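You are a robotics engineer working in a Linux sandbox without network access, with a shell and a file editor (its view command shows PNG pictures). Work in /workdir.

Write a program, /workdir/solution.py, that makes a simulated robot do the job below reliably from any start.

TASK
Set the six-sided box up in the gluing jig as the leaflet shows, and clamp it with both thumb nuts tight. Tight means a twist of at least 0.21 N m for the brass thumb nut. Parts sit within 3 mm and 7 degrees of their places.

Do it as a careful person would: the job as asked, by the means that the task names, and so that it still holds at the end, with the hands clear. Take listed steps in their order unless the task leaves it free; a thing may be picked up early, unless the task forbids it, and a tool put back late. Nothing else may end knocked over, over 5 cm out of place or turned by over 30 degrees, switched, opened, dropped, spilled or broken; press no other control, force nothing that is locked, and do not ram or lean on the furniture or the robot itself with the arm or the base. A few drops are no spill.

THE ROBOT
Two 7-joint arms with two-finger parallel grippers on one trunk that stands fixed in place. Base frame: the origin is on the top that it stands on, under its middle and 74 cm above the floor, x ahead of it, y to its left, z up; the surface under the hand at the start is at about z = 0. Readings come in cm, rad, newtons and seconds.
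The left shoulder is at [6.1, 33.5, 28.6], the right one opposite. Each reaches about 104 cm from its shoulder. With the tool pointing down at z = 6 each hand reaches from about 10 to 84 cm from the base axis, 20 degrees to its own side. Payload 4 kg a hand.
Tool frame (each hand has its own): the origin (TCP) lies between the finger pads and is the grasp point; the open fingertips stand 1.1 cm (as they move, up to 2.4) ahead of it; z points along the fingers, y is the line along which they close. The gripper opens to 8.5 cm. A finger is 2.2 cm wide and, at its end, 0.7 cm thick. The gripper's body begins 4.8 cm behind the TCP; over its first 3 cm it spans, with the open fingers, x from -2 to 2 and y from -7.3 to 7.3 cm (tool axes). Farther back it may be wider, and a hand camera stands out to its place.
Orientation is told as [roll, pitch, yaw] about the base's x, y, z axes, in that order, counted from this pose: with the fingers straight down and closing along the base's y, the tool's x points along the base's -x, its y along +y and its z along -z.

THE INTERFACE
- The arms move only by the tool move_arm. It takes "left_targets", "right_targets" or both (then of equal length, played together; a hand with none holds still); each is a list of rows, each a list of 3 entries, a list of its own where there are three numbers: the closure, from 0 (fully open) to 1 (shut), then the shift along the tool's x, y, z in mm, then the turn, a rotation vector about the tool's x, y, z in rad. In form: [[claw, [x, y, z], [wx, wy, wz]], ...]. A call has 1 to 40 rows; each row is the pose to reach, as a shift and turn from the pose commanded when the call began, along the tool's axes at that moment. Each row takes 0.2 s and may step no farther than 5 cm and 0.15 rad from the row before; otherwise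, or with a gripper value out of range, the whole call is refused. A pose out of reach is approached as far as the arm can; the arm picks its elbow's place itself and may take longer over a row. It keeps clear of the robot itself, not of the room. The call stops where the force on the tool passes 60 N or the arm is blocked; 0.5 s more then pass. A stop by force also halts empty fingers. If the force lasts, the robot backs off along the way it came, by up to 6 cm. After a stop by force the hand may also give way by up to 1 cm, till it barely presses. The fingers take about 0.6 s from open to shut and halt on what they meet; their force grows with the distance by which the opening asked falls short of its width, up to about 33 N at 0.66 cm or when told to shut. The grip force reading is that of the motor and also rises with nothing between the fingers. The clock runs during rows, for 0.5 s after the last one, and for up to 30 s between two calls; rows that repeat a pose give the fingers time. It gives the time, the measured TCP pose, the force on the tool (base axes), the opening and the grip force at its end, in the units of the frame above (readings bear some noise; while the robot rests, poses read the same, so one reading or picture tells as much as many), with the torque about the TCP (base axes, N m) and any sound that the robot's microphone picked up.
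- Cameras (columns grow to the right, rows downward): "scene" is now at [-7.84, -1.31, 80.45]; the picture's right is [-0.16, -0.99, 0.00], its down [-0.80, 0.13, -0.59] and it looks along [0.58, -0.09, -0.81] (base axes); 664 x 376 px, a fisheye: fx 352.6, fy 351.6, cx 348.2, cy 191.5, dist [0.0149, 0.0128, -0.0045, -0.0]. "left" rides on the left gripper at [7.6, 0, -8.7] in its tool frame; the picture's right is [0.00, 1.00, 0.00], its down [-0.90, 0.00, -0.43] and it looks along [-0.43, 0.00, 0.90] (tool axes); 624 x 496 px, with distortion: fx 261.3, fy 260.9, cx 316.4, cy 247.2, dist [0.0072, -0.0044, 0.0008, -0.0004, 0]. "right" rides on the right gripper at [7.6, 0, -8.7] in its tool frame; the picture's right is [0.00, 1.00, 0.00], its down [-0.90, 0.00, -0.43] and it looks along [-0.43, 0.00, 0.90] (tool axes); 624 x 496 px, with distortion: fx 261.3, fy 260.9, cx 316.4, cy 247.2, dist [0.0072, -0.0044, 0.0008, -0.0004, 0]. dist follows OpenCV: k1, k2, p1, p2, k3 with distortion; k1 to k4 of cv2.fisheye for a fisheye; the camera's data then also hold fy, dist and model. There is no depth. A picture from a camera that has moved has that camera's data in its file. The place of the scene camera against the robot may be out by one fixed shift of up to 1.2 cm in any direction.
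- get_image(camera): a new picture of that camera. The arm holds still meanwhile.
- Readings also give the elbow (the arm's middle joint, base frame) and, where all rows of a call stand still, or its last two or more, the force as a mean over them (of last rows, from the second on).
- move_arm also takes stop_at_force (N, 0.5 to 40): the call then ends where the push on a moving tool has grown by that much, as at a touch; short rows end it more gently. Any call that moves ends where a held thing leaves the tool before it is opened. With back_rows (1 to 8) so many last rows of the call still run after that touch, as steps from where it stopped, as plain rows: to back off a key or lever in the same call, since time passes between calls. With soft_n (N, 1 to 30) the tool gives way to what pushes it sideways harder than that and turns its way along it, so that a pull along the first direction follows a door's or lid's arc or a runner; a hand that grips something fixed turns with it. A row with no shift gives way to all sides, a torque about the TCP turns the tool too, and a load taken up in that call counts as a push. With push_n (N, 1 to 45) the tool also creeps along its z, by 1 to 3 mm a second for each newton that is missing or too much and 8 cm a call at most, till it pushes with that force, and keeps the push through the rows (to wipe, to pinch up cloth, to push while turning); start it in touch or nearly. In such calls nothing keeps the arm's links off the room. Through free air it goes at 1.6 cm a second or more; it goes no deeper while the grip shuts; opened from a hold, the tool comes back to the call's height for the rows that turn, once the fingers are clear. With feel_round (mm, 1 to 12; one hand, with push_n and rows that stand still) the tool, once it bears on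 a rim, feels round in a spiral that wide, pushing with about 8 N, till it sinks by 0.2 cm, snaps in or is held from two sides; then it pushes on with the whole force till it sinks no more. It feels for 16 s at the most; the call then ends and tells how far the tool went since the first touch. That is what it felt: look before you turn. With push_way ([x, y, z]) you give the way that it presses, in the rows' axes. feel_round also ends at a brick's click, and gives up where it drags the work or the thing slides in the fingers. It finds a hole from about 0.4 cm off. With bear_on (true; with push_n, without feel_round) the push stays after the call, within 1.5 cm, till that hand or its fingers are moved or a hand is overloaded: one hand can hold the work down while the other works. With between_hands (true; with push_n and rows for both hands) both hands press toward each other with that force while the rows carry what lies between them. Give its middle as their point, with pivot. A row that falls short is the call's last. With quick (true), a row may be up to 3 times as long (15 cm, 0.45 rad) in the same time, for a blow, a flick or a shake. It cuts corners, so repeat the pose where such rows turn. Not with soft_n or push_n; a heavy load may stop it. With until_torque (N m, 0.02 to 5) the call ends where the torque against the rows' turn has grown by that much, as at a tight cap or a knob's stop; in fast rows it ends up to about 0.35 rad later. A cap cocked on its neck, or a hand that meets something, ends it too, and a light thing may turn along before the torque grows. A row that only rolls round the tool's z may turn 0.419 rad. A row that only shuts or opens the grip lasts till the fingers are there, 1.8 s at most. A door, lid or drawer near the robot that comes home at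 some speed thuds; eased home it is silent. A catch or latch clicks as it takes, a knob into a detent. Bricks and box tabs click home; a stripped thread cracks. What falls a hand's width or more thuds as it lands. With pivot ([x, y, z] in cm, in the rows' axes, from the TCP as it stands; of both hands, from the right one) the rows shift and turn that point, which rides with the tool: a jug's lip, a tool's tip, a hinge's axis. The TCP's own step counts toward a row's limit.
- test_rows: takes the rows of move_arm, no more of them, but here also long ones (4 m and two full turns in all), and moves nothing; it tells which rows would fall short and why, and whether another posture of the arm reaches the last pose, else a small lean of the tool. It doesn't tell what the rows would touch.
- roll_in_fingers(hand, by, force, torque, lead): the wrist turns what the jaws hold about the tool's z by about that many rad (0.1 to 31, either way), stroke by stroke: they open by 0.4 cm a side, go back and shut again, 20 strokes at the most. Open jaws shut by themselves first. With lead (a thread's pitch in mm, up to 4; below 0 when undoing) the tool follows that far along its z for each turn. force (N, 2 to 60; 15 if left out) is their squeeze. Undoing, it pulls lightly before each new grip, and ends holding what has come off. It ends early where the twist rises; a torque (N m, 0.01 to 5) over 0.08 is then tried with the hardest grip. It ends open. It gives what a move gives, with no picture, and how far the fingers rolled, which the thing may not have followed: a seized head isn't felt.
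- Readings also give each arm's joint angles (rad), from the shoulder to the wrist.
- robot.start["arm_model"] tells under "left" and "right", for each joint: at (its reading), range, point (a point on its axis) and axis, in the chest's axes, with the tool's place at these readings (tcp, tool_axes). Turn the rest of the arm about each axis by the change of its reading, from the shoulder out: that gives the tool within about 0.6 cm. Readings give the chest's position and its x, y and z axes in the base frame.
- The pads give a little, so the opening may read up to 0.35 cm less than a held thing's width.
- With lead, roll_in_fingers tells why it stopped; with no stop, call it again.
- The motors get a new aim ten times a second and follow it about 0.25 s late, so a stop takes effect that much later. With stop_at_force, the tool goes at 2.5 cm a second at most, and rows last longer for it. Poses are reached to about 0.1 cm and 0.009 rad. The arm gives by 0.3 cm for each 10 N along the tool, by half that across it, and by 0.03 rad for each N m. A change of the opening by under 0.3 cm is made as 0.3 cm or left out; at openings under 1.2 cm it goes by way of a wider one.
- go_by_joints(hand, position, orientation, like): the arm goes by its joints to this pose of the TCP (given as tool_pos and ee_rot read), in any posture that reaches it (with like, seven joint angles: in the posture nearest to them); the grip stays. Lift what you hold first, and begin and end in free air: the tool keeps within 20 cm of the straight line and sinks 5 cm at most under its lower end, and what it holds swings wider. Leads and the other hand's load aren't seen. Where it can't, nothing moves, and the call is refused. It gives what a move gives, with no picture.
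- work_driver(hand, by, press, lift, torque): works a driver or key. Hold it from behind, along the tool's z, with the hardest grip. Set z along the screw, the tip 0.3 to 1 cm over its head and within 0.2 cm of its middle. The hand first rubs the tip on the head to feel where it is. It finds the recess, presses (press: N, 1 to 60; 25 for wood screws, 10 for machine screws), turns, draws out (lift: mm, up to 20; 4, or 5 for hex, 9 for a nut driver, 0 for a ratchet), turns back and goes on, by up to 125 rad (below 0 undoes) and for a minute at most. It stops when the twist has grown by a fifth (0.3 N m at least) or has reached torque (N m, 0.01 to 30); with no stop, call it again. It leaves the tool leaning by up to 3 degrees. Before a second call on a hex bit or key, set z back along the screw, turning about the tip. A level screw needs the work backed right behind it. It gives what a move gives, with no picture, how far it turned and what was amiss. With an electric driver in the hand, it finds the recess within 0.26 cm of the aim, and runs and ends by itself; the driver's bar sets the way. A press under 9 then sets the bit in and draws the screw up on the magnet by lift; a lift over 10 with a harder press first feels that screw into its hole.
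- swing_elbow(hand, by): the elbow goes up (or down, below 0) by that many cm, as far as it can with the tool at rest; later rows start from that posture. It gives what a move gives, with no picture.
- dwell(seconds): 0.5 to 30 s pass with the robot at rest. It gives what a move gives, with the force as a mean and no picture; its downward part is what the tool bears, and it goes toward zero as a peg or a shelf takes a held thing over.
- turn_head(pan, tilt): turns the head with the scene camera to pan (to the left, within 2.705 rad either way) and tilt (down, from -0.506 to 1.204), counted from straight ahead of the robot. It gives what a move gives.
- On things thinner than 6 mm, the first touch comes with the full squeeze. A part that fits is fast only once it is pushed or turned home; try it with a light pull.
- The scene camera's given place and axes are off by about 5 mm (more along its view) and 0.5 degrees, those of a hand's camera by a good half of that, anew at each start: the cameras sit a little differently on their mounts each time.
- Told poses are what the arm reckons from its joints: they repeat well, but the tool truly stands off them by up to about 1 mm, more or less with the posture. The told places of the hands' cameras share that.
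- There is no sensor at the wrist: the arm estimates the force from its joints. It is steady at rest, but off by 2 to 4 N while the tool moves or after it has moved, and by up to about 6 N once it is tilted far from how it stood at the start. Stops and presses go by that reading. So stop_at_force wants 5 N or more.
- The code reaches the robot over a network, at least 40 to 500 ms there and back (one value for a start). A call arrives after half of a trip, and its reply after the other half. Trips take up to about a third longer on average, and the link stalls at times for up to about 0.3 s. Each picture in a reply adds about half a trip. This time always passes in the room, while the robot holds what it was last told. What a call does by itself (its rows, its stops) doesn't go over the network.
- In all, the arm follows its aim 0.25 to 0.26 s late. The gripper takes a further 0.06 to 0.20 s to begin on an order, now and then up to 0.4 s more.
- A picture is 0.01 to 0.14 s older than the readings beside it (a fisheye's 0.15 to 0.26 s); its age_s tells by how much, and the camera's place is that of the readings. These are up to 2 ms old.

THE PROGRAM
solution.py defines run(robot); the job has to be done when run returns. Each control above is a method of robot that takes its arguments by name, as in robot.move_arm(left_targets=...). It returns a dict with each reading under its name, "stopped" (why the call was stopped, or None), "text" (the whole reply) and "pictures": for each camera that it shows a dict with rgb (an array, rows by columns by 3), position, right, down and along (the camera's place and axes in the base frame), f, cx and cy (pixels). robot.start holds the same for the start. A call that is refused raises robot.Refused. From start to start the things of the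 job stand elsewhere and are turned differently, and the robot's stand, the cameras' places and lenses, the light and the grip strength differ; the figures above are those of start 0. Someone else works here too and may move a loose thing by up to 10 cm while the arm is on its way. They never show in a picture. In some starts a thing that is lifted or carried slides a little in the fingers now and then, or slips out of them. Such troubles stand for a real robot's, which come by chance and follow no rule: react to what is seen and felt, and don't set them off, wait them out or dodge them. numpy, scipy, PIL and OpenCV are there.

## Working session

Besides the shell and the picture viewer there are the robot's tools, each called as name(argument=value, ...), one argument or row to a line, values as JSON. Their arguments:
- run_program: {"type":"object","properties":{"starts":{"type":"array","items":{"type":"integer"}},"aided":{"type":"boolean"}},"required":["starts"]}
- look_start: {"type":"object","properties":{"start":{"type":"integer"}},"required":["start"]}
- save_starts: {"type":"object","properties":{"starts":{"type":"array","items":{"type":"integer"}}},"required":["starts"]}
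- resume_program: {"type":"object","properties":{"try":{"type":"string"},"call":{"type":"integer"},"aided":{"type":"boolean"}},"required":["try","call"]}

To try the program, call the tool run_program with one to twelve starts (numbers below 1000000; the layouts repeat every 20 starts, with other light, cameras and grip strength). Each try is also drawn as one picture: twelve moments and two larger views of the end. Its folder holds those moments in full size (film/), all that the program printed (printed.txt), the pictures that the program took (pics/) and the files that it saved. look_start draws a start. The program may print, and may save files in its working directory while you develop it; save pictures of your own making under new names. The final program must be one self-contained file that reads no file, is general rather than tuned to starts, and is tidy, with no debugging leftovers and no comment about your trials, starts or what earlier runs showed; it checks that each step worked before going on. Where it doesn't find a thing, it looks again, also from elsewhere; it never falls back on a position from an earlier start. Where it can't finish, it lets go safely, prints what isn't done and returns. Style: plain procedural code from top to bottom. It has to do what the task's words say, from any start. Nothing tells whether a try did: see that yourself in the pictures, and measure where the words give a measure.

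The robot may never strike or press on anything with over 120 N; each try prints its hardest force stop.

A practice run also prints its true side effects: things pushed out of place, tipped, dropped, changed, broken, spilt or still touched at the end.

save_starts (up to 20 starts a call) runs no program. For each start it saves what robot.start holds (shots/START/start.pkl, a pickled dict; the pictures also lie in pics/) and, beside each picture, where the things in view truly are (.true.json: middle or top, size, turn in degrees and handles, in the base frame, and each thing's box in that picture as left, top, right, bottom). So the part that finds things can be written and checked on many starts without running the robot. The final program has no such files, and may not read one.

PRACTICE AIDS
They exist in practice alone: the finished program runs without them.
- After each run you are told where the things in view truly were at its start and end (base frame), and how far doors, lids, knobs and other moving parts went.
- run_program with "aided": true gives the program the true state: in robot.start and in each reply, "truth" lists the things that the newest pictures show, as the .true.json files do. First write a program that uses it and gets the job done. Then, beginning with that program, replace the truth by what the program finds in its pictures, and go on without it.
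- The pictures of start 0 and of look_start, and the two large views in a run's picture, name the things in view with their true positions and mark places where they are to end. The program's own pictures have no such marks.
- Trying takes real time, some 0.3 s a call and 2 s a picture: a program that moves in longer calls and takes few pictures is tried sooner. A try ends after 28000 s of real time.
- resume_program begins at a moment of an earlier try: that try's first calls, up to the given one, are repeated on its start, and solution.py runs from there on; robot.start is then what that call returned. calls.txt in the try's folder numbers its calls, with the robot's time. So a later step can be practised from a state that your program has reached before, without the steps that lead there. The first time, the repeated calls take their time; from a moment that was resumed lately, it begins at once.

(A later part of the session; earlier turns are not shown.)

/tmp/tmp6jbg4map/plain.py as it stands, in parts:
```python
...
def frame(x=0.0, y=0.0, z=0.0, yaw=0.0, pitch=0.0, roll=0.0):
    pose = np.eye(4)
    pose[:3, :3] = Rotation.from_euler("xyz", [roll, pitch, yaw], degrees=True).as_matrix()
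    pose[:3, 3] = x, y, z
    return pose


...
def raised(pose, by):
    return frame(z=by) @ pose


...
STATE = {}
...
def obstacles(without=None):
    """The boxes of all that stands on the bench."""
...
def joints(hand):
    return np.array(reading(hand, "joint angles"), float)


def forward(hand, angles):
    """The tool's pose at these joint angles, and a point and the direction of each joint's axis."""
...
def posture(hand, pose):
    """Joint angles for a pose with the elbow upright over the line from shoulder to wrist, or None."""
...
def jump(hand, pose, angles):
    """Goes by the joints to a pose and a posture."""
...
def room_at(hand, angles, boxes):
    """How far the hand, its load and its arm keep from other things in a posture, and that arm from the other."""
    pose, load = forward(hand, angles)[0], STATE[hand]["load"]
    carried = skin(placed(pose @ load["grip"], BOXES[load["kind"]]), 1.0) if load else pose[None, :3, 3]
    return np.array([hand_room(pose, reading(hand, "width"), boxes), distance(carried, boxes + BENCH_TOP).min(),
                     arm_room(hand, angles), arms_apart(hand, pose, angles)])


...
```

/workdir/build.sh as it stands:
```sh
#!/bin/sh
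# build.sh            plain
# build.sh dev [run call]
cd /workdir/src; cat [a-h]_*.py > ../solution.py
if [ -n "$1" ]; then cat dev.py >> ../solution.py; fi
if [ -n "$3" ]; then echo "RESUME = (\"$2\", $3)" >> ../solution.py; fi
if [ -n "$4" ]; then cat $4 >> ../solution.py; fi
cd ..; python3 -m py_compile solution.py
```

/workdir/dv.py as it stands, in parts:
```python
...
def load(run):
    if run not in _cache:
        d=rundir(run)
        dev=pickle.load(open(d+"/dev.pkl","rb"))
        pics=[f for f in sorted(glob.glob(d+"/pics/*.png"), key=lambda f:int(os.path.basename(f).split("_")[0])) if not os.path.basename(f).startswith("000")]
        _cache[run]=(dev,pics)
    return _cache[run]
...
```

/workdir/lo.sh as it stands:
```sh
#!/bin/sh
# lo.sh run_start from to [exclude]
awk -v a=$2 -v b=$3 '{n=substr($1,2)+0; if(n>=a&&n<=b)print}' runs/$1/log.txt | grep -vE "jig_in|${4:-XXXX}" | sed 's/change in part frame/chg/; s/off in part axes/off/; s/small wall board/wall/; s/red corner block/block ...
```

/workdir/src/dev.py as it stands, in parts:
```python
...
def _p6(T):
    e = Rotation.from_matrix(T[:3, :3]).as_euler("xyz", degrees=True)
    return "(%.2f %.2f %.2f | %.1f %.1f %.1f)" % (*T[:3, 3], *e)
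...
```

View /workdir/v/a.png

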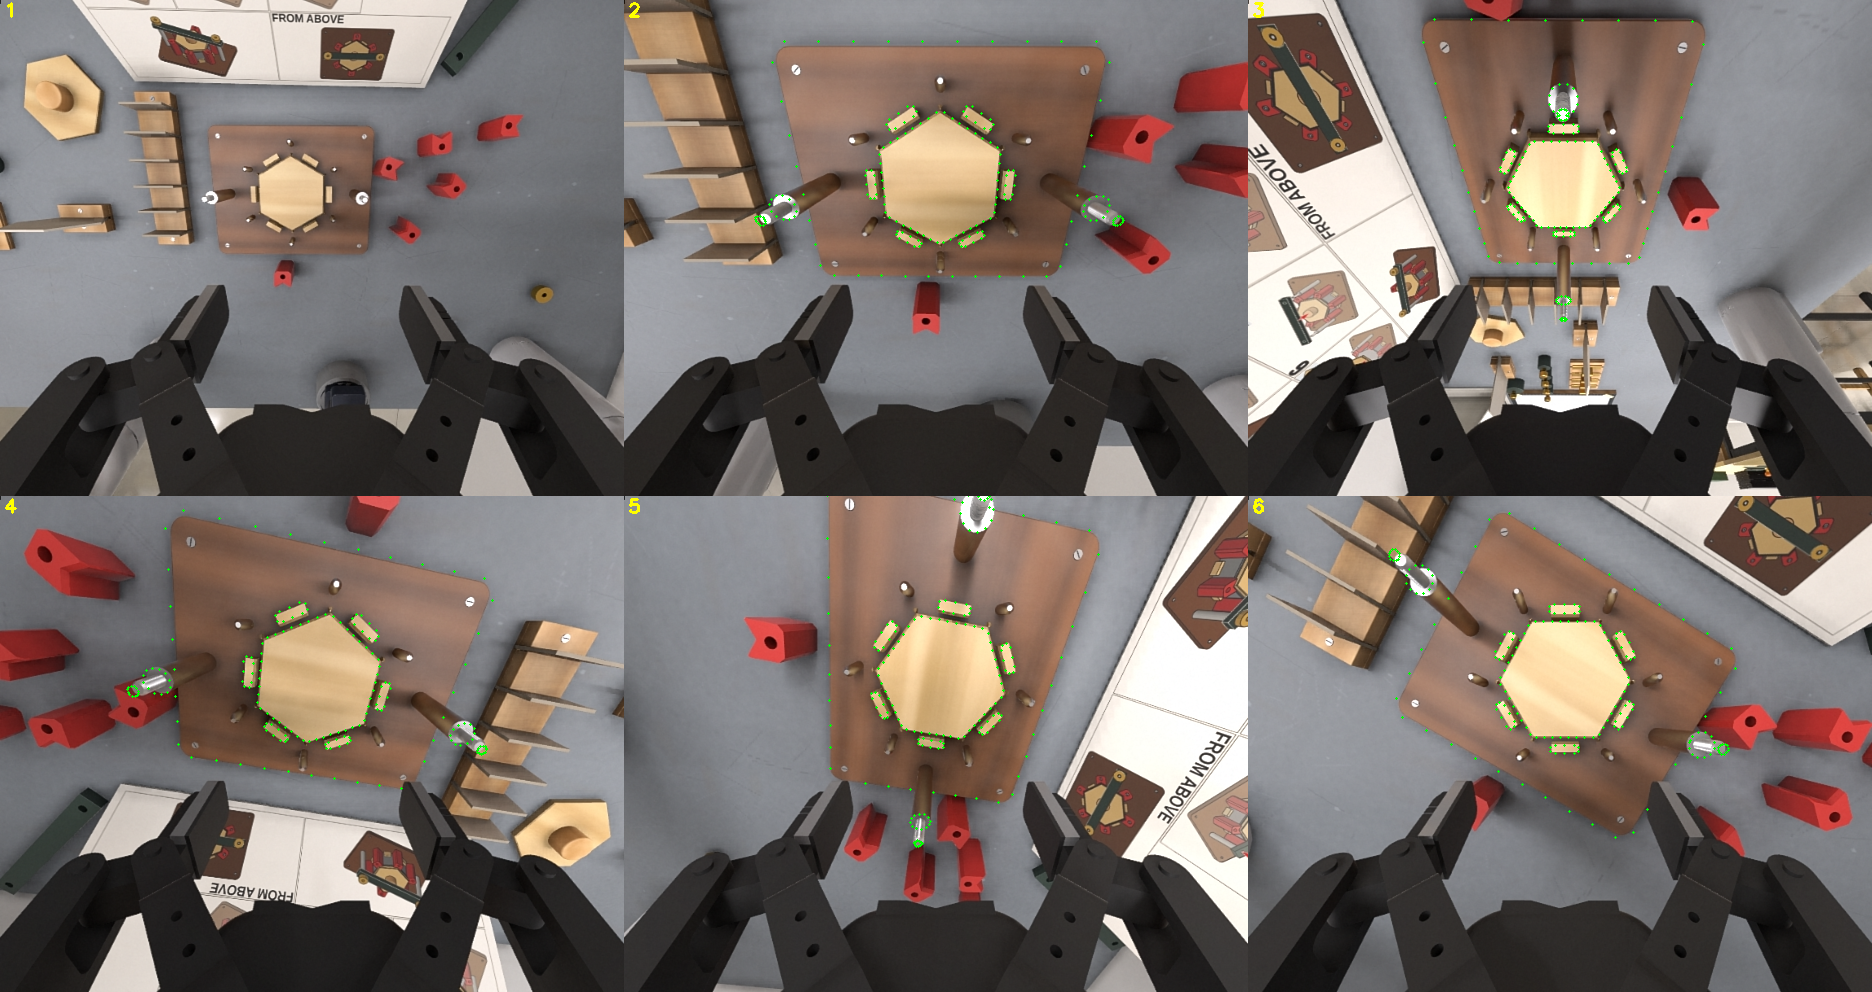

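```bash
cd /workdir && grep -n "MARK\|RESULT" runs/029_start51/log.txt | tail -20 && ./lo.sh 029_start51 0 2000 "hardest|measure_grip|TRUE" | tail -70
```

```text
13:[36 126s] MARK set_part wall 0
24:[61 190s] MARK set_part wall 1
37:[93 261s] MARK set_part wall 2
48:[115 308s] MARK set_part wall 3
59:[140 368s] MARK set_part wall 4
72:[172 435s] MARK set_part wall 5
87:[203 500s] MARK set_part block 0
96:[221 543s] MARK set_part block 1
105:[238 580s] MARK set_part block 2
114:[255 618s] MARK set_part block 3
125:[277 672s] MARK set_part block 4
138:[305 740s] MARK set_part block 4
139:[307 743s] MARK search block
156:[348 840s] MARK set_part block 5
232:[411 1044s] MARK search block
246:[423 1096s] MARK search block
292:[458 1206s] MARK set_part block 5
455:[578 1530s] MARK set_part block 5
618:[698 1852s] MARK set_part block 5
781:[818 2168s] work RESULT setting block 6 in its place
[638] travel FAILED right to (7.07 -42.39 8.30 | 180.0 50.0 120.0)
[638] set_down False
[644] lower_into True off (-0.05 0.04 0.03 | 0.1 -0.3 0) force [1.1, -1.4, 3.8]
[646] set_down True
[647] plan_shift block right cost 3.5 goal (8.00 -44.00 5.50 | 180.0 0 -60.0)
[652] look_again block pic 116 sup 0.88 at (14.00 -40.37 0.92 | 32.8 89.3 -55.8) -> (14.00 -40.37 0.92 | 34.6 89.2 -53.9) moved 0.13 1.0
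[658] pick right block True width 2.59 part (13.96 -40.37 0.80 | -6.9 88.6 -95.4) grip (-1.90 0.00 1.21 | 180.0 50.0 0)
[658] travel FAILED right to (7.07 -42.39 8.29 | 180.0 50.0 120.0)
[658] set_down False
[664] lower_into True off (-0.03 0.02 -0.02 | -0.1 -0.3 -0.1) force [1.6, -2.2, 3.4]
[666] set_down True
[667] plan_shift block right cost 3.5 goal (8.00 -44.00 5.50 | 180.0 0 -60.0)
[672] look_again block pic 119 sup 0.87 at (14.49 -40.28 0.91 | -11.3 88.7 -99.7) -> (14.49 -40.28 0.92 | -10.7 88.8 -99.2) moved 0.49 0.9
[678] pick right block True width 2.59 part (14.00 -40.37 0.92 | 34.6 89.2 -53.9) grip (-1.90 0.00 1.21 | 180.0 50.0 0)
[678] travel FAILED right to (7.06 -42.37 8.30 | 180.0 50.0 120.0)
[678] set_down False
[684] lower_into True off (-0.01 -0.01 0.03 | -0.1 0.1 0.2) force [2.0, -1.0, 4.6]
[686] set_down True
[687] plan_shift block right cost 3.4 goal (8.00 -44.00 5.50 | 180.0 0 -60.0)
[692] look_again block pic 122 sup 0.80 at (14.48 -40.27 0.98 | -26.3 89.2 -114.7) -> (14.48 -40.27 0.98 | -25.3 89.3 -113.7) moved 0.07 0.6
[698] pick right block True width 2.59 part (14.49 -40.28 0.92 | -10.7 88.8 -99.2) grip (-1.90 0.00 1.21 | 180.0 50.0 0)
[698] travel FAILED right to (7.07 -42.40 8.24 | 180.0 50.0 120.0)
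[698] set_down False
[698] MARK set_part block 5
[704] lower_into True off (0.00 0.04 0.01 | 0.1 0.1 0.1) force [1.1, -0.6, 3.5]
[706] set_down True
[707] plan_shift block right cost 3.4 goal (8.00 -44.00 5.50 | 180.0 0 -60.0)
[712] look_again block pic 125 sup 0.85 at (14.81 -40.22 0.90 | -0.5 88.9 -89.0) -> (14.81 -40.22 0.91 | -0.5 89.0 -89.0) moved 0.34 0.5
[718] pick right block True width 2.59 part (14.48 -40.27 0.98 | -25.3 89.3 -113.7) grip (-1.90 0.00 1.21 | 180.0 50.0 0)
[718] travel FAILED right to (7.06 -42.37 8.27 | 180.0 50.0 120.0)
[718] set_down False
[724] lower_into True off (-0.03 0.04 -0.00 | 0.1 -0.1 -0.1) force [1.5, 0.8, 3.2]
[726] set_down True
[727] plan_shift block right cost 3.4 goal (8.00 -44.00 5.50 | 180.0 0 -60.0)
[732] look_again block pic 128 sup 0.87 at (14.83 -40.22 0.81 | 8.0 88.3 -80.4) -> (14.83 -40.22 0.81 | 7.4 88.4 -81.0) moved 0.10 0.6
[738] pick right block True width 2.59 part (14.81 -40.22 0.91 | -0.5 89.0 -89.0) grip (-1.90 0.00 1.21 | 180.0 50.0 0)
[738] travel FAILED right to (7.05 -42.36 8.29 | 180.0 50.0 120.0)
[738] set_down False
[744] lower_into True off (-0.04 0.07 0.01 | -0.2 -0.1 0.1) force [2.4, -0.6, 3.7]
[746] set_down True
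[747] plan_shift block right cost 3.5 goal (8.00 -44.00 5.50 | 180.0 0 -60.0)
[752] look_again block pic 131 sup 0.87 at (14.90 -40.20 0.84 | 27.4 88.5 -61.0) -> (14.90 -40.20 0.84 | 27.8 88.5 -60.6) moved 0.08 0.6
[758] pick right block True width 2.59 part (14.83 -40.22 0.81 | 7.4 88.4 -81.0) grip (-1.90 0.00 1.21 | 180.0 50.0 0)
[758] travel FAILED right to (7.04 -42.33 8.29 | 180.0 50.0 120.0)
[758] set_down False
[764] lower_into True off (-0.02 -0.02 0.04 | -0.1 -0.3 -0.1) force [0.9, -0.7, 3.8]
[766] set_down True
[767] plan_shift block right cost 3.5 goal (8.00 -44.00 5.50 | 180.0 0 -60.0)
[772] look_again block pic 134 sup 0.87 at (14.95 -40.22 0.90 | 43.1 88.6 -45.4) -> (14.95 -40.22 0.90 | 42.8 88.6 -45.6) moved 0.08 0.4
[778] pick right block True width 2.59 part (14.90 -40.20 0.84 | 27.8 88.5 -60.6) grip (-1.90 0.00 1.21 | 180.0 50.0 0)
[778] travel FAILED right to (7.03 -42.32 8.30 | 180.0 50.0 120.0)
[778] set_down False
[784] lower_into True off (-0.01 -0.00 -0.01 | 0 -0.2 0) force [0.2, -0.5, 4.2]
[786] set_down True
[787] plan_shift block right cost 3.5 goal (8.00 -44.00 5.50 | 180.0 0 -60.0)
[792] look_again block pic 137 sup 0.84 at (14.93 -40.19 0.93 | 18.6 89.2 -70.2) -> (14.93 -40.19 0.93 | 17.9 89.2 -70.9) moved 0.04 0.9
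[798] pick right block True width 2.59 part (14.95 -40.22 0.90 | 42.8 88.6 -45.6) grip (-1.90 0.00 1.21 | 180.0 50.0 0)
[798] travel FAILED right to (7.05 -42.35 8.31 | 180.0 50.0 120.0)
[798] set_down False
[804] lower_into True off (-0.11 0.00 0.03 | -0.1 0 0.1) force [0, -1.0, 6.1]
[806] set_down True
[807] plan_shift block right cost 3.4 goal (8.00 -44.00 5.50 | 180.0 0 -60.0)
[812] look_again block pic 140 sup 0.85 at (14.89 -40.22 0.78 | 1.4 88.4 -86.9) -> (14.89 -40.22 0.77 | 1.0 88.4 -87.4) moved 0.16 1.0
[818] pick right block True width 2.59 part (14.93 -40.19 0.93 | 17.9 89.2 -70.9) grip (-1.90 0.00 1.21 | 180.0 50.0 0)
[818] travel FAILED right to (7.07 -42.38 8.27 | 180.0 50.0 120.0)
[818] set_down False
[818] work RESULT setting block 6 in its place
[824] lower_into True off (-0.05 0.05 0.04 | -0.1 -0.3 0) force [0.9, -1.7, 5.0]
[826] set_down True
[827] cpu 179
```

```bash
cd /workdir && grep -h "refused" runs/02[5-9]*/log.txt | cut -c1-200 | sort | uniq -c | sort -rn | head -30; grep -c . runs/029_start51/calls.txt; cat runs/029_start51/printed.txt | tail -5
```

```text
      1 [818 2168s] go_by_joints right (14.89 -41.37 9.68 | -179.7 -41.7 -88.3) [2.1, -2.1, 0.8] [0.14, 0.31, -0.09] 2.59 refused: it found no way there; nothing moved ['hardest press of base, trunk or arm so
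      1 [798 2115s] go_by_joints right (14.93 -41.36 9.82 | -179.6 -40.7 -89.0) [2.3, -0.1, 0.2] [-0.2, 0.3, 0.05] 2.59 refused: it found no way there; nothing moved ['hardest press of base, trunk or arm so f
      1 [778 2063s] go_by_joints right (14.96 -41.37 9.79 | -178.8 -41.1 -89.3) [1.9, -1.4, 0.9] [0.17, 0.45, -0.09] 2.59 refused: it found no way there; nothing moved ['hardest press of base, trunk or arm so
      1 [758 2010s] go_by_joints right (14.86 -41.36 9.78 | -179.2 -41.5 -88.8) [2.2, -1.4, 0.1] [-0.05, 0.23, -0.17] 2.59 refused: it found no way there; nothing moved ['hardest press of base, trunk or arm s
      1 [738 1958s] go_by_joints right (14.84 -41.38 9.80 | -179.7 -41.6 -88.6) [1.6, -0.7, 1.8] [0.03, 0.17, -0.09] 2.59 refused: it found no way there; nothing moved ['hardest press of base, trunk or arm so
      1 [718 1905s] go_by_joints right (14.84 -41.36 9.85 | 179.8 -41.1 -88.6) [1.4, -0.2, 0.0] [-0.05, 0.09, 0.09] 2.59 refused: it found no way there; nothing moved ['hardest press of base, trunk or arm so 
      1 [698 1852s] go_by_joints right (14.54 -41.45 9.97 | 179.6 -40.5 -88.3) [2.5, -0.3, 1.4] [0.05, 0.34, -0.06] 2.59 refused: it found no way there; nothing moved ['hardest press of base, trunk or arm so 
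      1 [678 1798s] go_by_joints right (14.50 -41.45 9.88 | -180.0 -41.2 -88.3) [1.6, -0.2, 1.3] [-0.06, 0.15, -0.13] 2.59 refused: it found no way there; nothing moved ['hardest press of base, trunk or arm s
      1 [658 1745s] go_by_joints right (14.01 -41.53 9.82 | -179.6 -40.7 -88.7) [2.1, -3.3, 0.1] [0.09, 0.17, -0.04] 2.59 refused: it found no way there; nothing moved ['hardest press of base, trunk or arm so
      1 [638 1691s] go_by_joints right (13.96 -41.53 9.72 | 179.9 -41.6 -88.6) [2.0, -0.6, 1.4] [-0.03, 0.21, -0.13] 2.59 refused: it found no way there; nothing moved ['hardest press of base, trunk or arm so
      1 [618 1637s] go_by_joints right (13.95 -41.55 9.71 | -178.2 -40.3 -89.7) [1.0, -0.8, 1.9] [-0.07, 0.18, 0.11] 2.64 refused: it found no way there; nothing moved ['hardest press of base, trunk or arm so
      1 [598 1584s] go_by_joints right (13.98 -41.59 9.78 | -179.2 -41.1 -89.0) [0.5, -1.7, 0.6] [0.09, 0.11, 0.22] 2.59 refused: it found no way there; nothing moved ['hardest press of base, trunk or arm so 
      1 [578 1530s] go_by_joints right (13.92 -41.56 9.79 | -179.7 -41.6 -88.6) [1.5, -2.1, 0.4] [-0.07, 0.27, 0.07] 2.59 refused: it found no way there; nothing moved ['hardest press of base, trunk or arm so
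      1 [558 1477s] go_by_joints right (13.81 -41.57 9.80 | -178.7 -40.4 -89.2) [1.6, -1.7, 0.4] [0.04, 0.18, -0.18] 2.59 refused: it found no way there; nothing moved ['hardest press of base, trunk or arm so
      1 [538 1423s] go_by_joints right (13.85 -41.56 9.71 | -178.6 -41.6 -89.1) [1.6, -0.7, 1.9] [0.24, 0.12, -0.02] 2.59 refused: it found no way there; nothing moved ['hardest press of base, trunk or arm so
      1 [518 1370s] go_by_joints right (13.84 -41.53 9.76 | -178.9 -41.2 -89.0) [2.0, 0.4, 1.9] [-0.14, 0.39, 0.06] 2.59 refused: it found no way there; nothing moved ['hardest press of base, trunk or arm so 
      1 [498 1315s] go_by_joints right (13.80 -41.59 9.74 | -178.7 -40.3 -89.2) [0.8, -0.2, 0.6] [-0.22, 0.17, 0.04] 2.59 refused: it found no way there; nothing moved ['hardest press of base, trunk or arm so
      1 [478 1261s] go_by_joints right (13.83 -41.56 9.77 | -178.8 -41.1 -89.2) [1.3, -1.2, 0.5] [0.06, 0.09, 0.1] 2.59 refused: it found no way there; nothing moved ['hardest press of base, trunk or arm so f
      1 [458 1206s] go_by_joints right (13.89 -41.59 9.82 | -180.0 -41.1 -88.2) [1.3, -1.8, 0.9] [0.06, 0.29, -0.11] 2.59 refused: it found no way there; nothing moved ['hardest press of base, trunk or arm so
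      1 [438 1153s] go_by_joints right (14.52 -41.74 9.82 | -180.0 -40.8 -88.8) [1.4, -1.1, 1.4] [0.04, 0.15, 0.06] 2.59 refused: it found no way there; nothing moved ['hardest press of base, trunk or arm so 
      1 [406 1030s] go_by_joints right (13.94 -48.91 15.02 | -179.5 47.8 111.5) [2.6, -2.8, -0.9] [-0.04, 0.29, -0.13] 2.81 refused: it found no way there; nothing moved ['hardest press of base, trunk or arm 
      1 [385 972s] go_by_joints right (14.12 -49.23 9.84 | 179.9 39.9 111.5) [2.5, -2.2, -0.1] [0.12, 0.2, 0.0] 2.81 refused: it found no way there; nothing moved ['hardest press of base, trunk or arm so far:
      1 [364 903s] go_by_joints right (14.15 -48.99 15.05 | -179.3 47.9 112.5) [1.4, -1.8, 0.4] [0.06, 0.11, 0.28] 2.81 refused: it found no way there; nothing moved ['hardest press of base, trunk or arm so f
      1 [362 890s] go_by_joints right (10.59 -44.07 18.02 | 179.0 -42.0 30.9) [-0.7, -3.1, 1.3] [0.3, 0.08, 0.3] 2.81 refused: it found no way there; nothing moved ['the right upper arm leant on something, up
      1 [360 879s] go_by_joints right (14.08 -49.04 15.02 | -179.8 47.6 111.9) [0.9, -1.7, 0.0] [0.06, 0.02, 0.26] 2.81 refused: it found no way there; nothing moved 
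      1 [29 97s] go_by_joints right (10.55 -0.12 31.43 | -180.0 -15.0 -0.1) [0.6, 1.6, -1.7] [-0.16, 0.12, 0.02] 8.51 refused: it found no way there; nothing moved 
827
Not done: setting block 6 in its place and the steps after it.
```

```bash
cd /workdir && ./lo.sh 029_start51 340 440 "hardest|measure_grip|TRUE"; python3 - <<'E'
import pickle
d=pickle.load(open("/workdir/runs/029_start51/dev.pkl","rb"))
for l in d["log"]:
    if 352<=l[0]<=366 or 432<=l[0]<=439: print(l[0],l[1],{k:(v if k!="like" else [round(x,2) for x in v]) for k,v in l[2].items() if k in("like",)},l[5],l[8],(l[9] or "")[:40])
d=pickle.load(open("/workdir/runs/029_start47/dev.pkl","rb"))
for l in d["log"]:
    if 27<=l[0]<=31: print(l[0],l[1],{k:(v if k!="like" else [round(x,2) for x in v]) for k,v in l[2].items() if k in("like",)},l[5],l[8],(l[9] or "")[:40])
E
```

```text
[344] lower_into True off (0.05 0.03 0.02 | 0 -0.1 -0.2) force [-0.3, -2.0, 2.1]
[344] insert True
[348] check_seat block True pic 68 sup 0.82 at (-3.65 -6.49 1.31 | 0.9 -2.1 -120.1) off (0.05 0.09 0.11 | 0.9 -2.1 -0.1)
[348] MARK set_part block 5
[349] plan_shift block right cost 3.4 goal (12.00 -44.00 5.50 | 180.0 0 -60.0)
[353] look_again block pic 69 sup 0.79 at (14.18 -47.90 1.36 | 90.3 0.1 21.9) -> (14.18 -47.90 1.36 | 90.3 0.1 21.9) moved 0.04 0.7
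[359] pick right block True width 2.81 part (14.19 -47.87 1.33 | 91.0 0 21.8) grip (-0.50 1.36 0.98 | -180.0 -42.0 90.0)
[360] go_by_joints right (14.08 -49.04 15.02 | -179.8 47.6 111.9) [0.9, -1.7, 0] [0.06, 0.02, 0.26] 2.81 refused: it found no way there; nothing moved 
[361] travel FAILED right to (10.57 -44.25 8.48 | 180.0 -42.0 30.0)
[361] set_down False
[370] lower_into True off (0.03 0.25 0.03 | 0.4 0 0.4) force [0.2, -3.1, 7.6]
[372] set_down True
[374] plan_shift block right cost 3.8 goal (12.00 -44.00 5.50 | 180.0 0 180.0)
[379] look_again block pic 72 sup 0.77 at (14.13 -47.88 1.33 | 90.2 0.1 21.4) -> (14.13 -47.88 1.34 | 90.2 0.1 21.4) moved 0.06 0.5
[385] pick right block True width 2.81 part (14.18 -47.90 1.36 | 90.3 0.1 21.9) grip (-0.50 1.49 1.22 | -180.0 -50.0 90.0)
[385] travel FAILED right to (12.50 -42.50 8.25 | 180.0 -50.0 -90.0)
[385] set_down False
[391] lower_into True off (0.01 0.04 0.02 | 0.1 0 0.1) force [0.6, -2.6, 2.5]
[393] set_down True
[394] plan_shift block right cost 4.3 goal (12.00 -44.00 5.50 | 180.0 0 -60.0)
[399] look_again block pic 75 sup 0.77 at (14.14 -47.87 1.34 | 90.2 0.3 21.3) -> (14.14 -47.87 1.33 | 90.2 0.3 21.3) moved 0.02 0.2
[405] pick right block True width 2.81 part (14.13 -47.88 1.34 | 90.2 0.1 21.4) grip (-0.50 1.36 0.98 | -180.0 -42.0 90.0)
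[407] travel FAILED right to (10.57 -44.25 8.52 | 180.0 -42.0 30.0)
[407] set_down False
[409] travel FAILED right to (14.04 -48.96 6.69 | -179.6 47.8 111.6)
[409] set_down False
[411] MARK search block
[413] travel FAILED right to (14.43 -44.24 18.13 | 180.0 10.0 0)
[418] spot pic 78 block (14.29 -53.63 0.74 | -37.8 86.2 54.7)
[419] plan_shift block right cost 3.5 goal (12.00 -44.00 0.00 | 0 0 -150.0)
[423] look_again NONE pic 79 sup 0.35 at (14.21 -53.74 0.98 | 58.9 89.2 151.3)
[423] pick right block False width 8.47 part (14.29 -53.63 0.74 | -37.8 86.2 54.7) grip (-1.27 0.00 5.22 | 0 -40.0 0)
[423] MARK search block
[427] spot pic 82 block (14.49 -40.54 0.95 | -33.7 89.6 -122.7)
[428] plan_shift block right cost 3.4 goal (8.00 -44.00 5.50 | 180.0 0 -60.0)
[432] look_again block pic 83 sup 0.88 at (14.47 -40.56 0.90 | 13.3 89.1 -75.5) -> (14.47 -40.56 0.90 | 13.3 89.1 -75.5) moved 0.05 0.7
[438] pick right block True width 2.59 part (14.49 -40.54 0.95 | -33.7 89.6 -122.7) grip (-1.90 0.00 1.21 | 180.0 50.0 0)
[438] travel FAILED right to (7.04 -42.33 8.24 | 180.0 50.0 120.0)
[438] set_down False
352 go_by_joints {'like': [0.36, 0.73, 0.0, 2.04, 1.26, 0.88, 0.49]} (14.09 -48.96 9.69 | 179.8 46.8 111.6) [0.36, 0.72, -0.0, 2.04, 1.26, 0.87, 0.49] 
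354 move_arm {} (14.08 -48.97 9.68 | 179.8 47.0 111.5) [0.36, 0.72, -0.0, 2.04, 1.26, 0.87, 0.49] 
355 move_arm {} (14.13 -48.96 7.75 | -179.6 47.5 112.0) [0.37, 0.78, 0.01, 2.04, 1.3, 0.87, 0.43] 
356 move_arm {} (14.12 -49.04 2.67 | -179.6 47.4 112.0) [0.39, 0.91, 0.04, 2.03, 1.39, 0.82, 0.28] 
357 move_arm {} (14.13 -49.03 2.71 | -179.6 47.4 112.0) [0.39, 0.91, 0.04, 2.03, 1.39, 0.82, 0.28] 
358 move_arm {} (14.12 -48.99 4.76 | -179.8 47.8 111.8) [0.39, 0.86, 0.03, 2.04, 1.35, 0.84, 0.33] 
359 move_arm {} (14.09 -49.02 9.67 | -179.9 47.8 111.8) [0.37, 0.73, 0.0, 2.04, 1.26, 0.88, 0.48] 
360 go_by_joints {'like': [0.37, 0.6, -0.0, 2.02, 1.16, 0.94, 0.66]} (14.08 -49.04 15.02 | -179.8 47.6 111.9) [0.36, 0.6, -0.0, 2.02, 1.16, 0.94, 0.66] 
360 go_by_joints {'like': [-0.5, 0.39, -0.01, 2.4, 1.44, -0.61, -0.54]} (14.08 -49.04 15.02 | -179.8 47.6 111.9) [0.36, 0.6, -0.0, 2.02, 1.16, 0.94, 0.66] refused: it found no way there; nothing 
361 move_arm {} (10.61 -44.01 15.11 | 179.0 -42.0 31.2) [-0.95, 0.46, -0.6, 2.39, 1.34, -0.34, -0.4] stopped in row 36 (right hand): the arm 
362 move_arm {} (10.59 -44.07 18.02 | 179.0 -42.0 30.9) [-1.02, 0.38, -0.67, 2.35, 1.66, -0.35, -0.78] 
362 go_by_joints {'like': [0.36, 0.6, -0.0, 2.02, 1.16, 0.94, 0.66]} (10.59 -44.07 18.02 | 179.0 -42.0 30.9) [-1.02, 0.38, -0.67, 2.35, 1.66, -0.35, -0.78] refused: it found no way there; nothing 
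363 move_arm {} (14.91 -50.11 10.80 | 158.4 22.8 83.7) [0.79, 0.72, 0.99, 2.14, 2.47, -0.25, -1.02] 
364 move_arm {} (14.15 -48.99 15.05 | -179.3 47.9 112.5) [1.17, 1.06, 1.36, 2.05, 2.69, -0.51, -0.97] 
364 go_by_joints {'like': [0.37, 0.81, 0.0, 2.05, 1.33, 0.87, 0.39]} (14.15 -48.99 15.05 | -179.3 47.9 112.5) [1.17, 1.06, 1.36, 2.05, 2.69, -0.51, -0.97] refused: it found no way there; nothing 
365 move_arm {} (14.06 -49.04 6.70 | 179.7 47.6 111.6) [1.1, 1.2, 1.19, 2.08, 2.49, -0.35, -0.95] 
433 move_arm {} (14.47 -41.75 9.85 | 179.4 -40.1 -88.3) [0.44, 0.79, 0.04, 1.68, 0.7, 1.1, -2.42] 
434 move_arm {} (14.46 -41.74 7.82 | 179.9 -40.9 -88.8) [0.46, 0.84, 0.05, 1.68, 0.71, 1.06, -2.46] 
435 move_arm {} (14.50 -41.79 2.83 | 179.9 -40.9 -88.8) [0.46, 0.94, 0.06, 1.68, 0.74, 0.99, -2.54] 
436 move_arm {} (14.50 -41.79 2.85 | -180.0 -40.9 -88.8) [0.46, 0.94, 0.06, 1.68, 0.74, 0.99, -2.54] 
437 move_arm {} (14.48 -41.76 4.87 | -180.0 -40.8 -88.8) [0.46, 0.9, 0.06, 1.69, 0.73, 1.02, -2.51] 
438 move_arm {} (14.52 -41.74 9.82 | -180.0 -40.8 -88.8) [0.46, 0.8, 0.05, 1.68, 0.7, 1.1, -2.43] 
438 go_by_joints {'like': [0.65, 0.75, 0.0, 2.25, 1.33, 0.9, 0.18]} (14.52 -41.74 9.82 | -180.0 -40.8 -88.8) [0.46, 0.8, 0.05, 1.68, 0.7, 1.1, -2.43] refused: it found no way there; nothing 
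439 move_arm {} (14.44 -41.72 12.80 | -180.0 -40.8 -88.8) [0.44, 0.74, 0.03, 1.66, 0.7, 1.16, -2.4] 
28 go_by_joints {'like': [0.75, 0.05, 0.0, 1.82, 0.2, 1.09, -0.82]} (10.55 -0.12 31.43 | -180.0 -15.0 -0.1) [0.74, 0.05, -0.01, 1.82, 0.2, 1.09, -0.82] 
29 go_by_joints {'like': [0.52, -0.61, 0.01, 2.31, 0.08, 1.39, -1.04]} (10.55 -0.12 31.43 | -180.0 -15.0 -0.1) [0.74, 0.05, -0.01, 1.82, 0.2, 1.09, -0.82] refused: it found no way there; nothing 
30 move_arm {} (-12.36 -20.02 28.09 | 179.8 -5.1 -29.9) [-0.06, -0.63, -0.16, 2.31, -0.04, 1.39, -0.59] 
```

```bash
cd /workdir && cat > e.py <<'E'

def work():
    hand="right"
    goal=frame(7.04,-42.33,8.24,120,50,180)
    last=posture(hand,goal); first=joints(hand)
    print("first",first,"last",last)
    print("direct",jump(hand,goal,last))
    for k,a in enumerate(np.linspace(first,last,9)[1:]):
        print(k,_p6(forward(hand,a)[0]),room_at(hand,a,obstacles()),jump(hand,forward(hand,a)[0],a),joints(hand))
    for z in (1,2,4,7,10):
        g=raised(goal,z); a=posture(hand,g)
        s=jump(hand,g,a); print(z,a,s)
        if not s: break
    print("back",jump(hand,forward(hand,first)[0],first),joints(hand))
    g=raised(forward(hand,first)[0],8); print("up",jump(hand,g,posture(hand,g)))
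    g=raised(goal,8); print("over",jump(hand,g,posture(hand,g)))
    g=raised(goal,0); print("down",jump(hand,g,posture(hand,g)))
    STATE[hand]["load"]=None
    raise SystemExit
E
./build.sh dev 029_start51 458 ../e.py; sed -n 455,462p runs/029_start51/calls.txt | cut -c1-200
```

```text
455 1201.8 s move_arm
456 1203.2 s move_arm
457 1204.9 s move_arm
458 1206.5 s move_arm
459 1209.0 s move_arm
460 1210.3 s go_by_joints
461 1210.7 s get_image
462 1213.0 s move_arm
```

resume_program(
  try="029_start51",
  call=458,
  aided=true,
)

```text
start 51: the program ran to its end; ended at 1261 s after 14 calls; force stops 0; side effects: none; picture: runs/030_start51/film.png
truly, at the start (base frame, cm): small wall board middle [31.0, 28.5, 2.9], turned -90.0 degrees; small wall board middle [34.6, 28.5, 2.9], turned -90.0 degrees; small wall board middle [38.2, 28.5, 2.9], turned -90.0 degrees; small wall board middle [41.8, 28.5, 2.9], turned -90.0 degrees; small wall board middle [45.4, 28.5, 2.9], turned -90.0 degrees; small wall board middle [49.0, 28.5, 2.9], turned -90.0 degrees; red corner block middle [15.7, 10.9, 2.8], turned 90.0 degrees; red corner block middle [49.1, 5.6, 2.8], turned -55.0 degrees; red corner block middle [39.8, -8.8, 2.8], turned -88.0 degrees; red corner block middle [21.3, -36.0, 2.8], turned -50.0 degrees; red corner block middle [24.5, -9.2, 2.8], turned 16.0 degrees; red corner block middle [18.4, -1.9, 2.8], turned -122.0 degrees; six-sided bottom board middle [33.0, 42.5, 5.9], turned -180.0 degrees; pressing pad middle [52.6, 42.6, 1.5], turned 21.0 degrees; green clamp bar middle [46.8, -21.9, 0.7], turned -29.0 degrees; brass thumb nut middle [31.2, -35.6, 0.9], turned 31.0 degrees
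truly, at the end (base frame, cm): small wall board middle [37.0, 3.9, 3.5], turned 0.0 degrees; small wall board middle [41.5, 6.4, 3.5], turned -120.0 degrees; small wall board middle [41.5, 11.5, 3.5], turned -60.0 degrees; small wall board middle [37.0, 14.1, 3.5], turned 0.0 degrees; small wall board middle [32.6, 6.4, 3.5], turned -60.0 degrees; small wall board middle [32.5, 11.5, 3.5], turned -120.0 degrees; red corner block middle [61.2, -43.8, 1.4], turned -142.0 degrees; red corner block middle [43.9, 9.0, 4.0], turned 0.0 degrees; red corner block middle [30.1, 9.0, 4.0], turned -180.0 degrees; red corner block middle [33.6, 3.1, 4.0], turned -120.0 degrees; red corner block middle [40.4, 15.0, 4.0], turned 60.0 degrees; red corner block middle [33.6, 14.9, 4.0], turned 120.0 degrees; six-sided bottom board middle [33.0, 42.5, 5.9], turned -180.0 degrees; pressing pad middle [52.6, 42.6, 1.5], turned 21.0 degrees; green clamp bar middle [46.8, -21.9, 0.7], turned -29.0 degrees; brass thumb nut middle [31.2, -35.6, 0.9], turned 31.0 degrees
first [ 0.46  0.79  0.04  1.7   0.72  1.1  -2.45] last [0.65 0.75 0.   2.25 1.33 0.9  0.18]
direct None
0 (13.02 -42.09 9.66 | 160.5 -39.8 -55.8) [ 8.59  6.6  11.11 38.63] None [ 0.51  0.79  0.07  1.77  0.77  1.05 -2.1 ]
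1 (12.25 -42.49 9.55 | 144.6 -31.1 -27.3) [ 8.32  6.26 11.11 37.81] None [ 0.49  0.78  0.01  1.84  0.88  1.05 -1.8 ]
2 (11.51 -42.75 9.43 | 135.1 -17.5 -4.4) [ 7.58  5.69 11.11 37.21] None [ 0.55  0.78  0.04  1.9   0.93  1.02 -1.46]
3 (10.76 -42.88 9.29 | 131.2 -1.2 15.0) [ 7.35  5.11 11.12 36.82] None [ 0.56  0.77  0.03  1.98  1.02  0.99 -1.12]
4 (9.97 -42.88 9.10 | 132.2 15.9 33.6) [ 8.04  4.59 11.13 36.65] None [ 0.59  0.77  0.02  2.05  1.1   0.97 -0.8 ]
5 (9.10 -42.78 8.87 | 139.1 32.2 54.7) [ 6.95  4.21 11.14 36.7 ] None [ 0.6   0.76 -0.    2.11  1.18  0.95 -0.49]
6 (8.14 -42.60 8.58 | 154.6 45.0 82.8) [ 5.2   4.   11.15 36.97] None [ 0.62  0.76 -0.    2.18  1.26  0.93 -0.15]
7 (7.04 -42.37 8.25 | 180.0 50.0 120.0) [ 5.23  3.95 11.17 37.45] None [ 0.64  0.75 -0.02  2.25  1.33  0.91  0.17]
1 [0.65 0.72 0.   2.25 1.31 0.91 0.21] None
back None [ 0.46  0.79  0.03  1.7   0.72  1.1  -2.45]
up None
over None
down None
```

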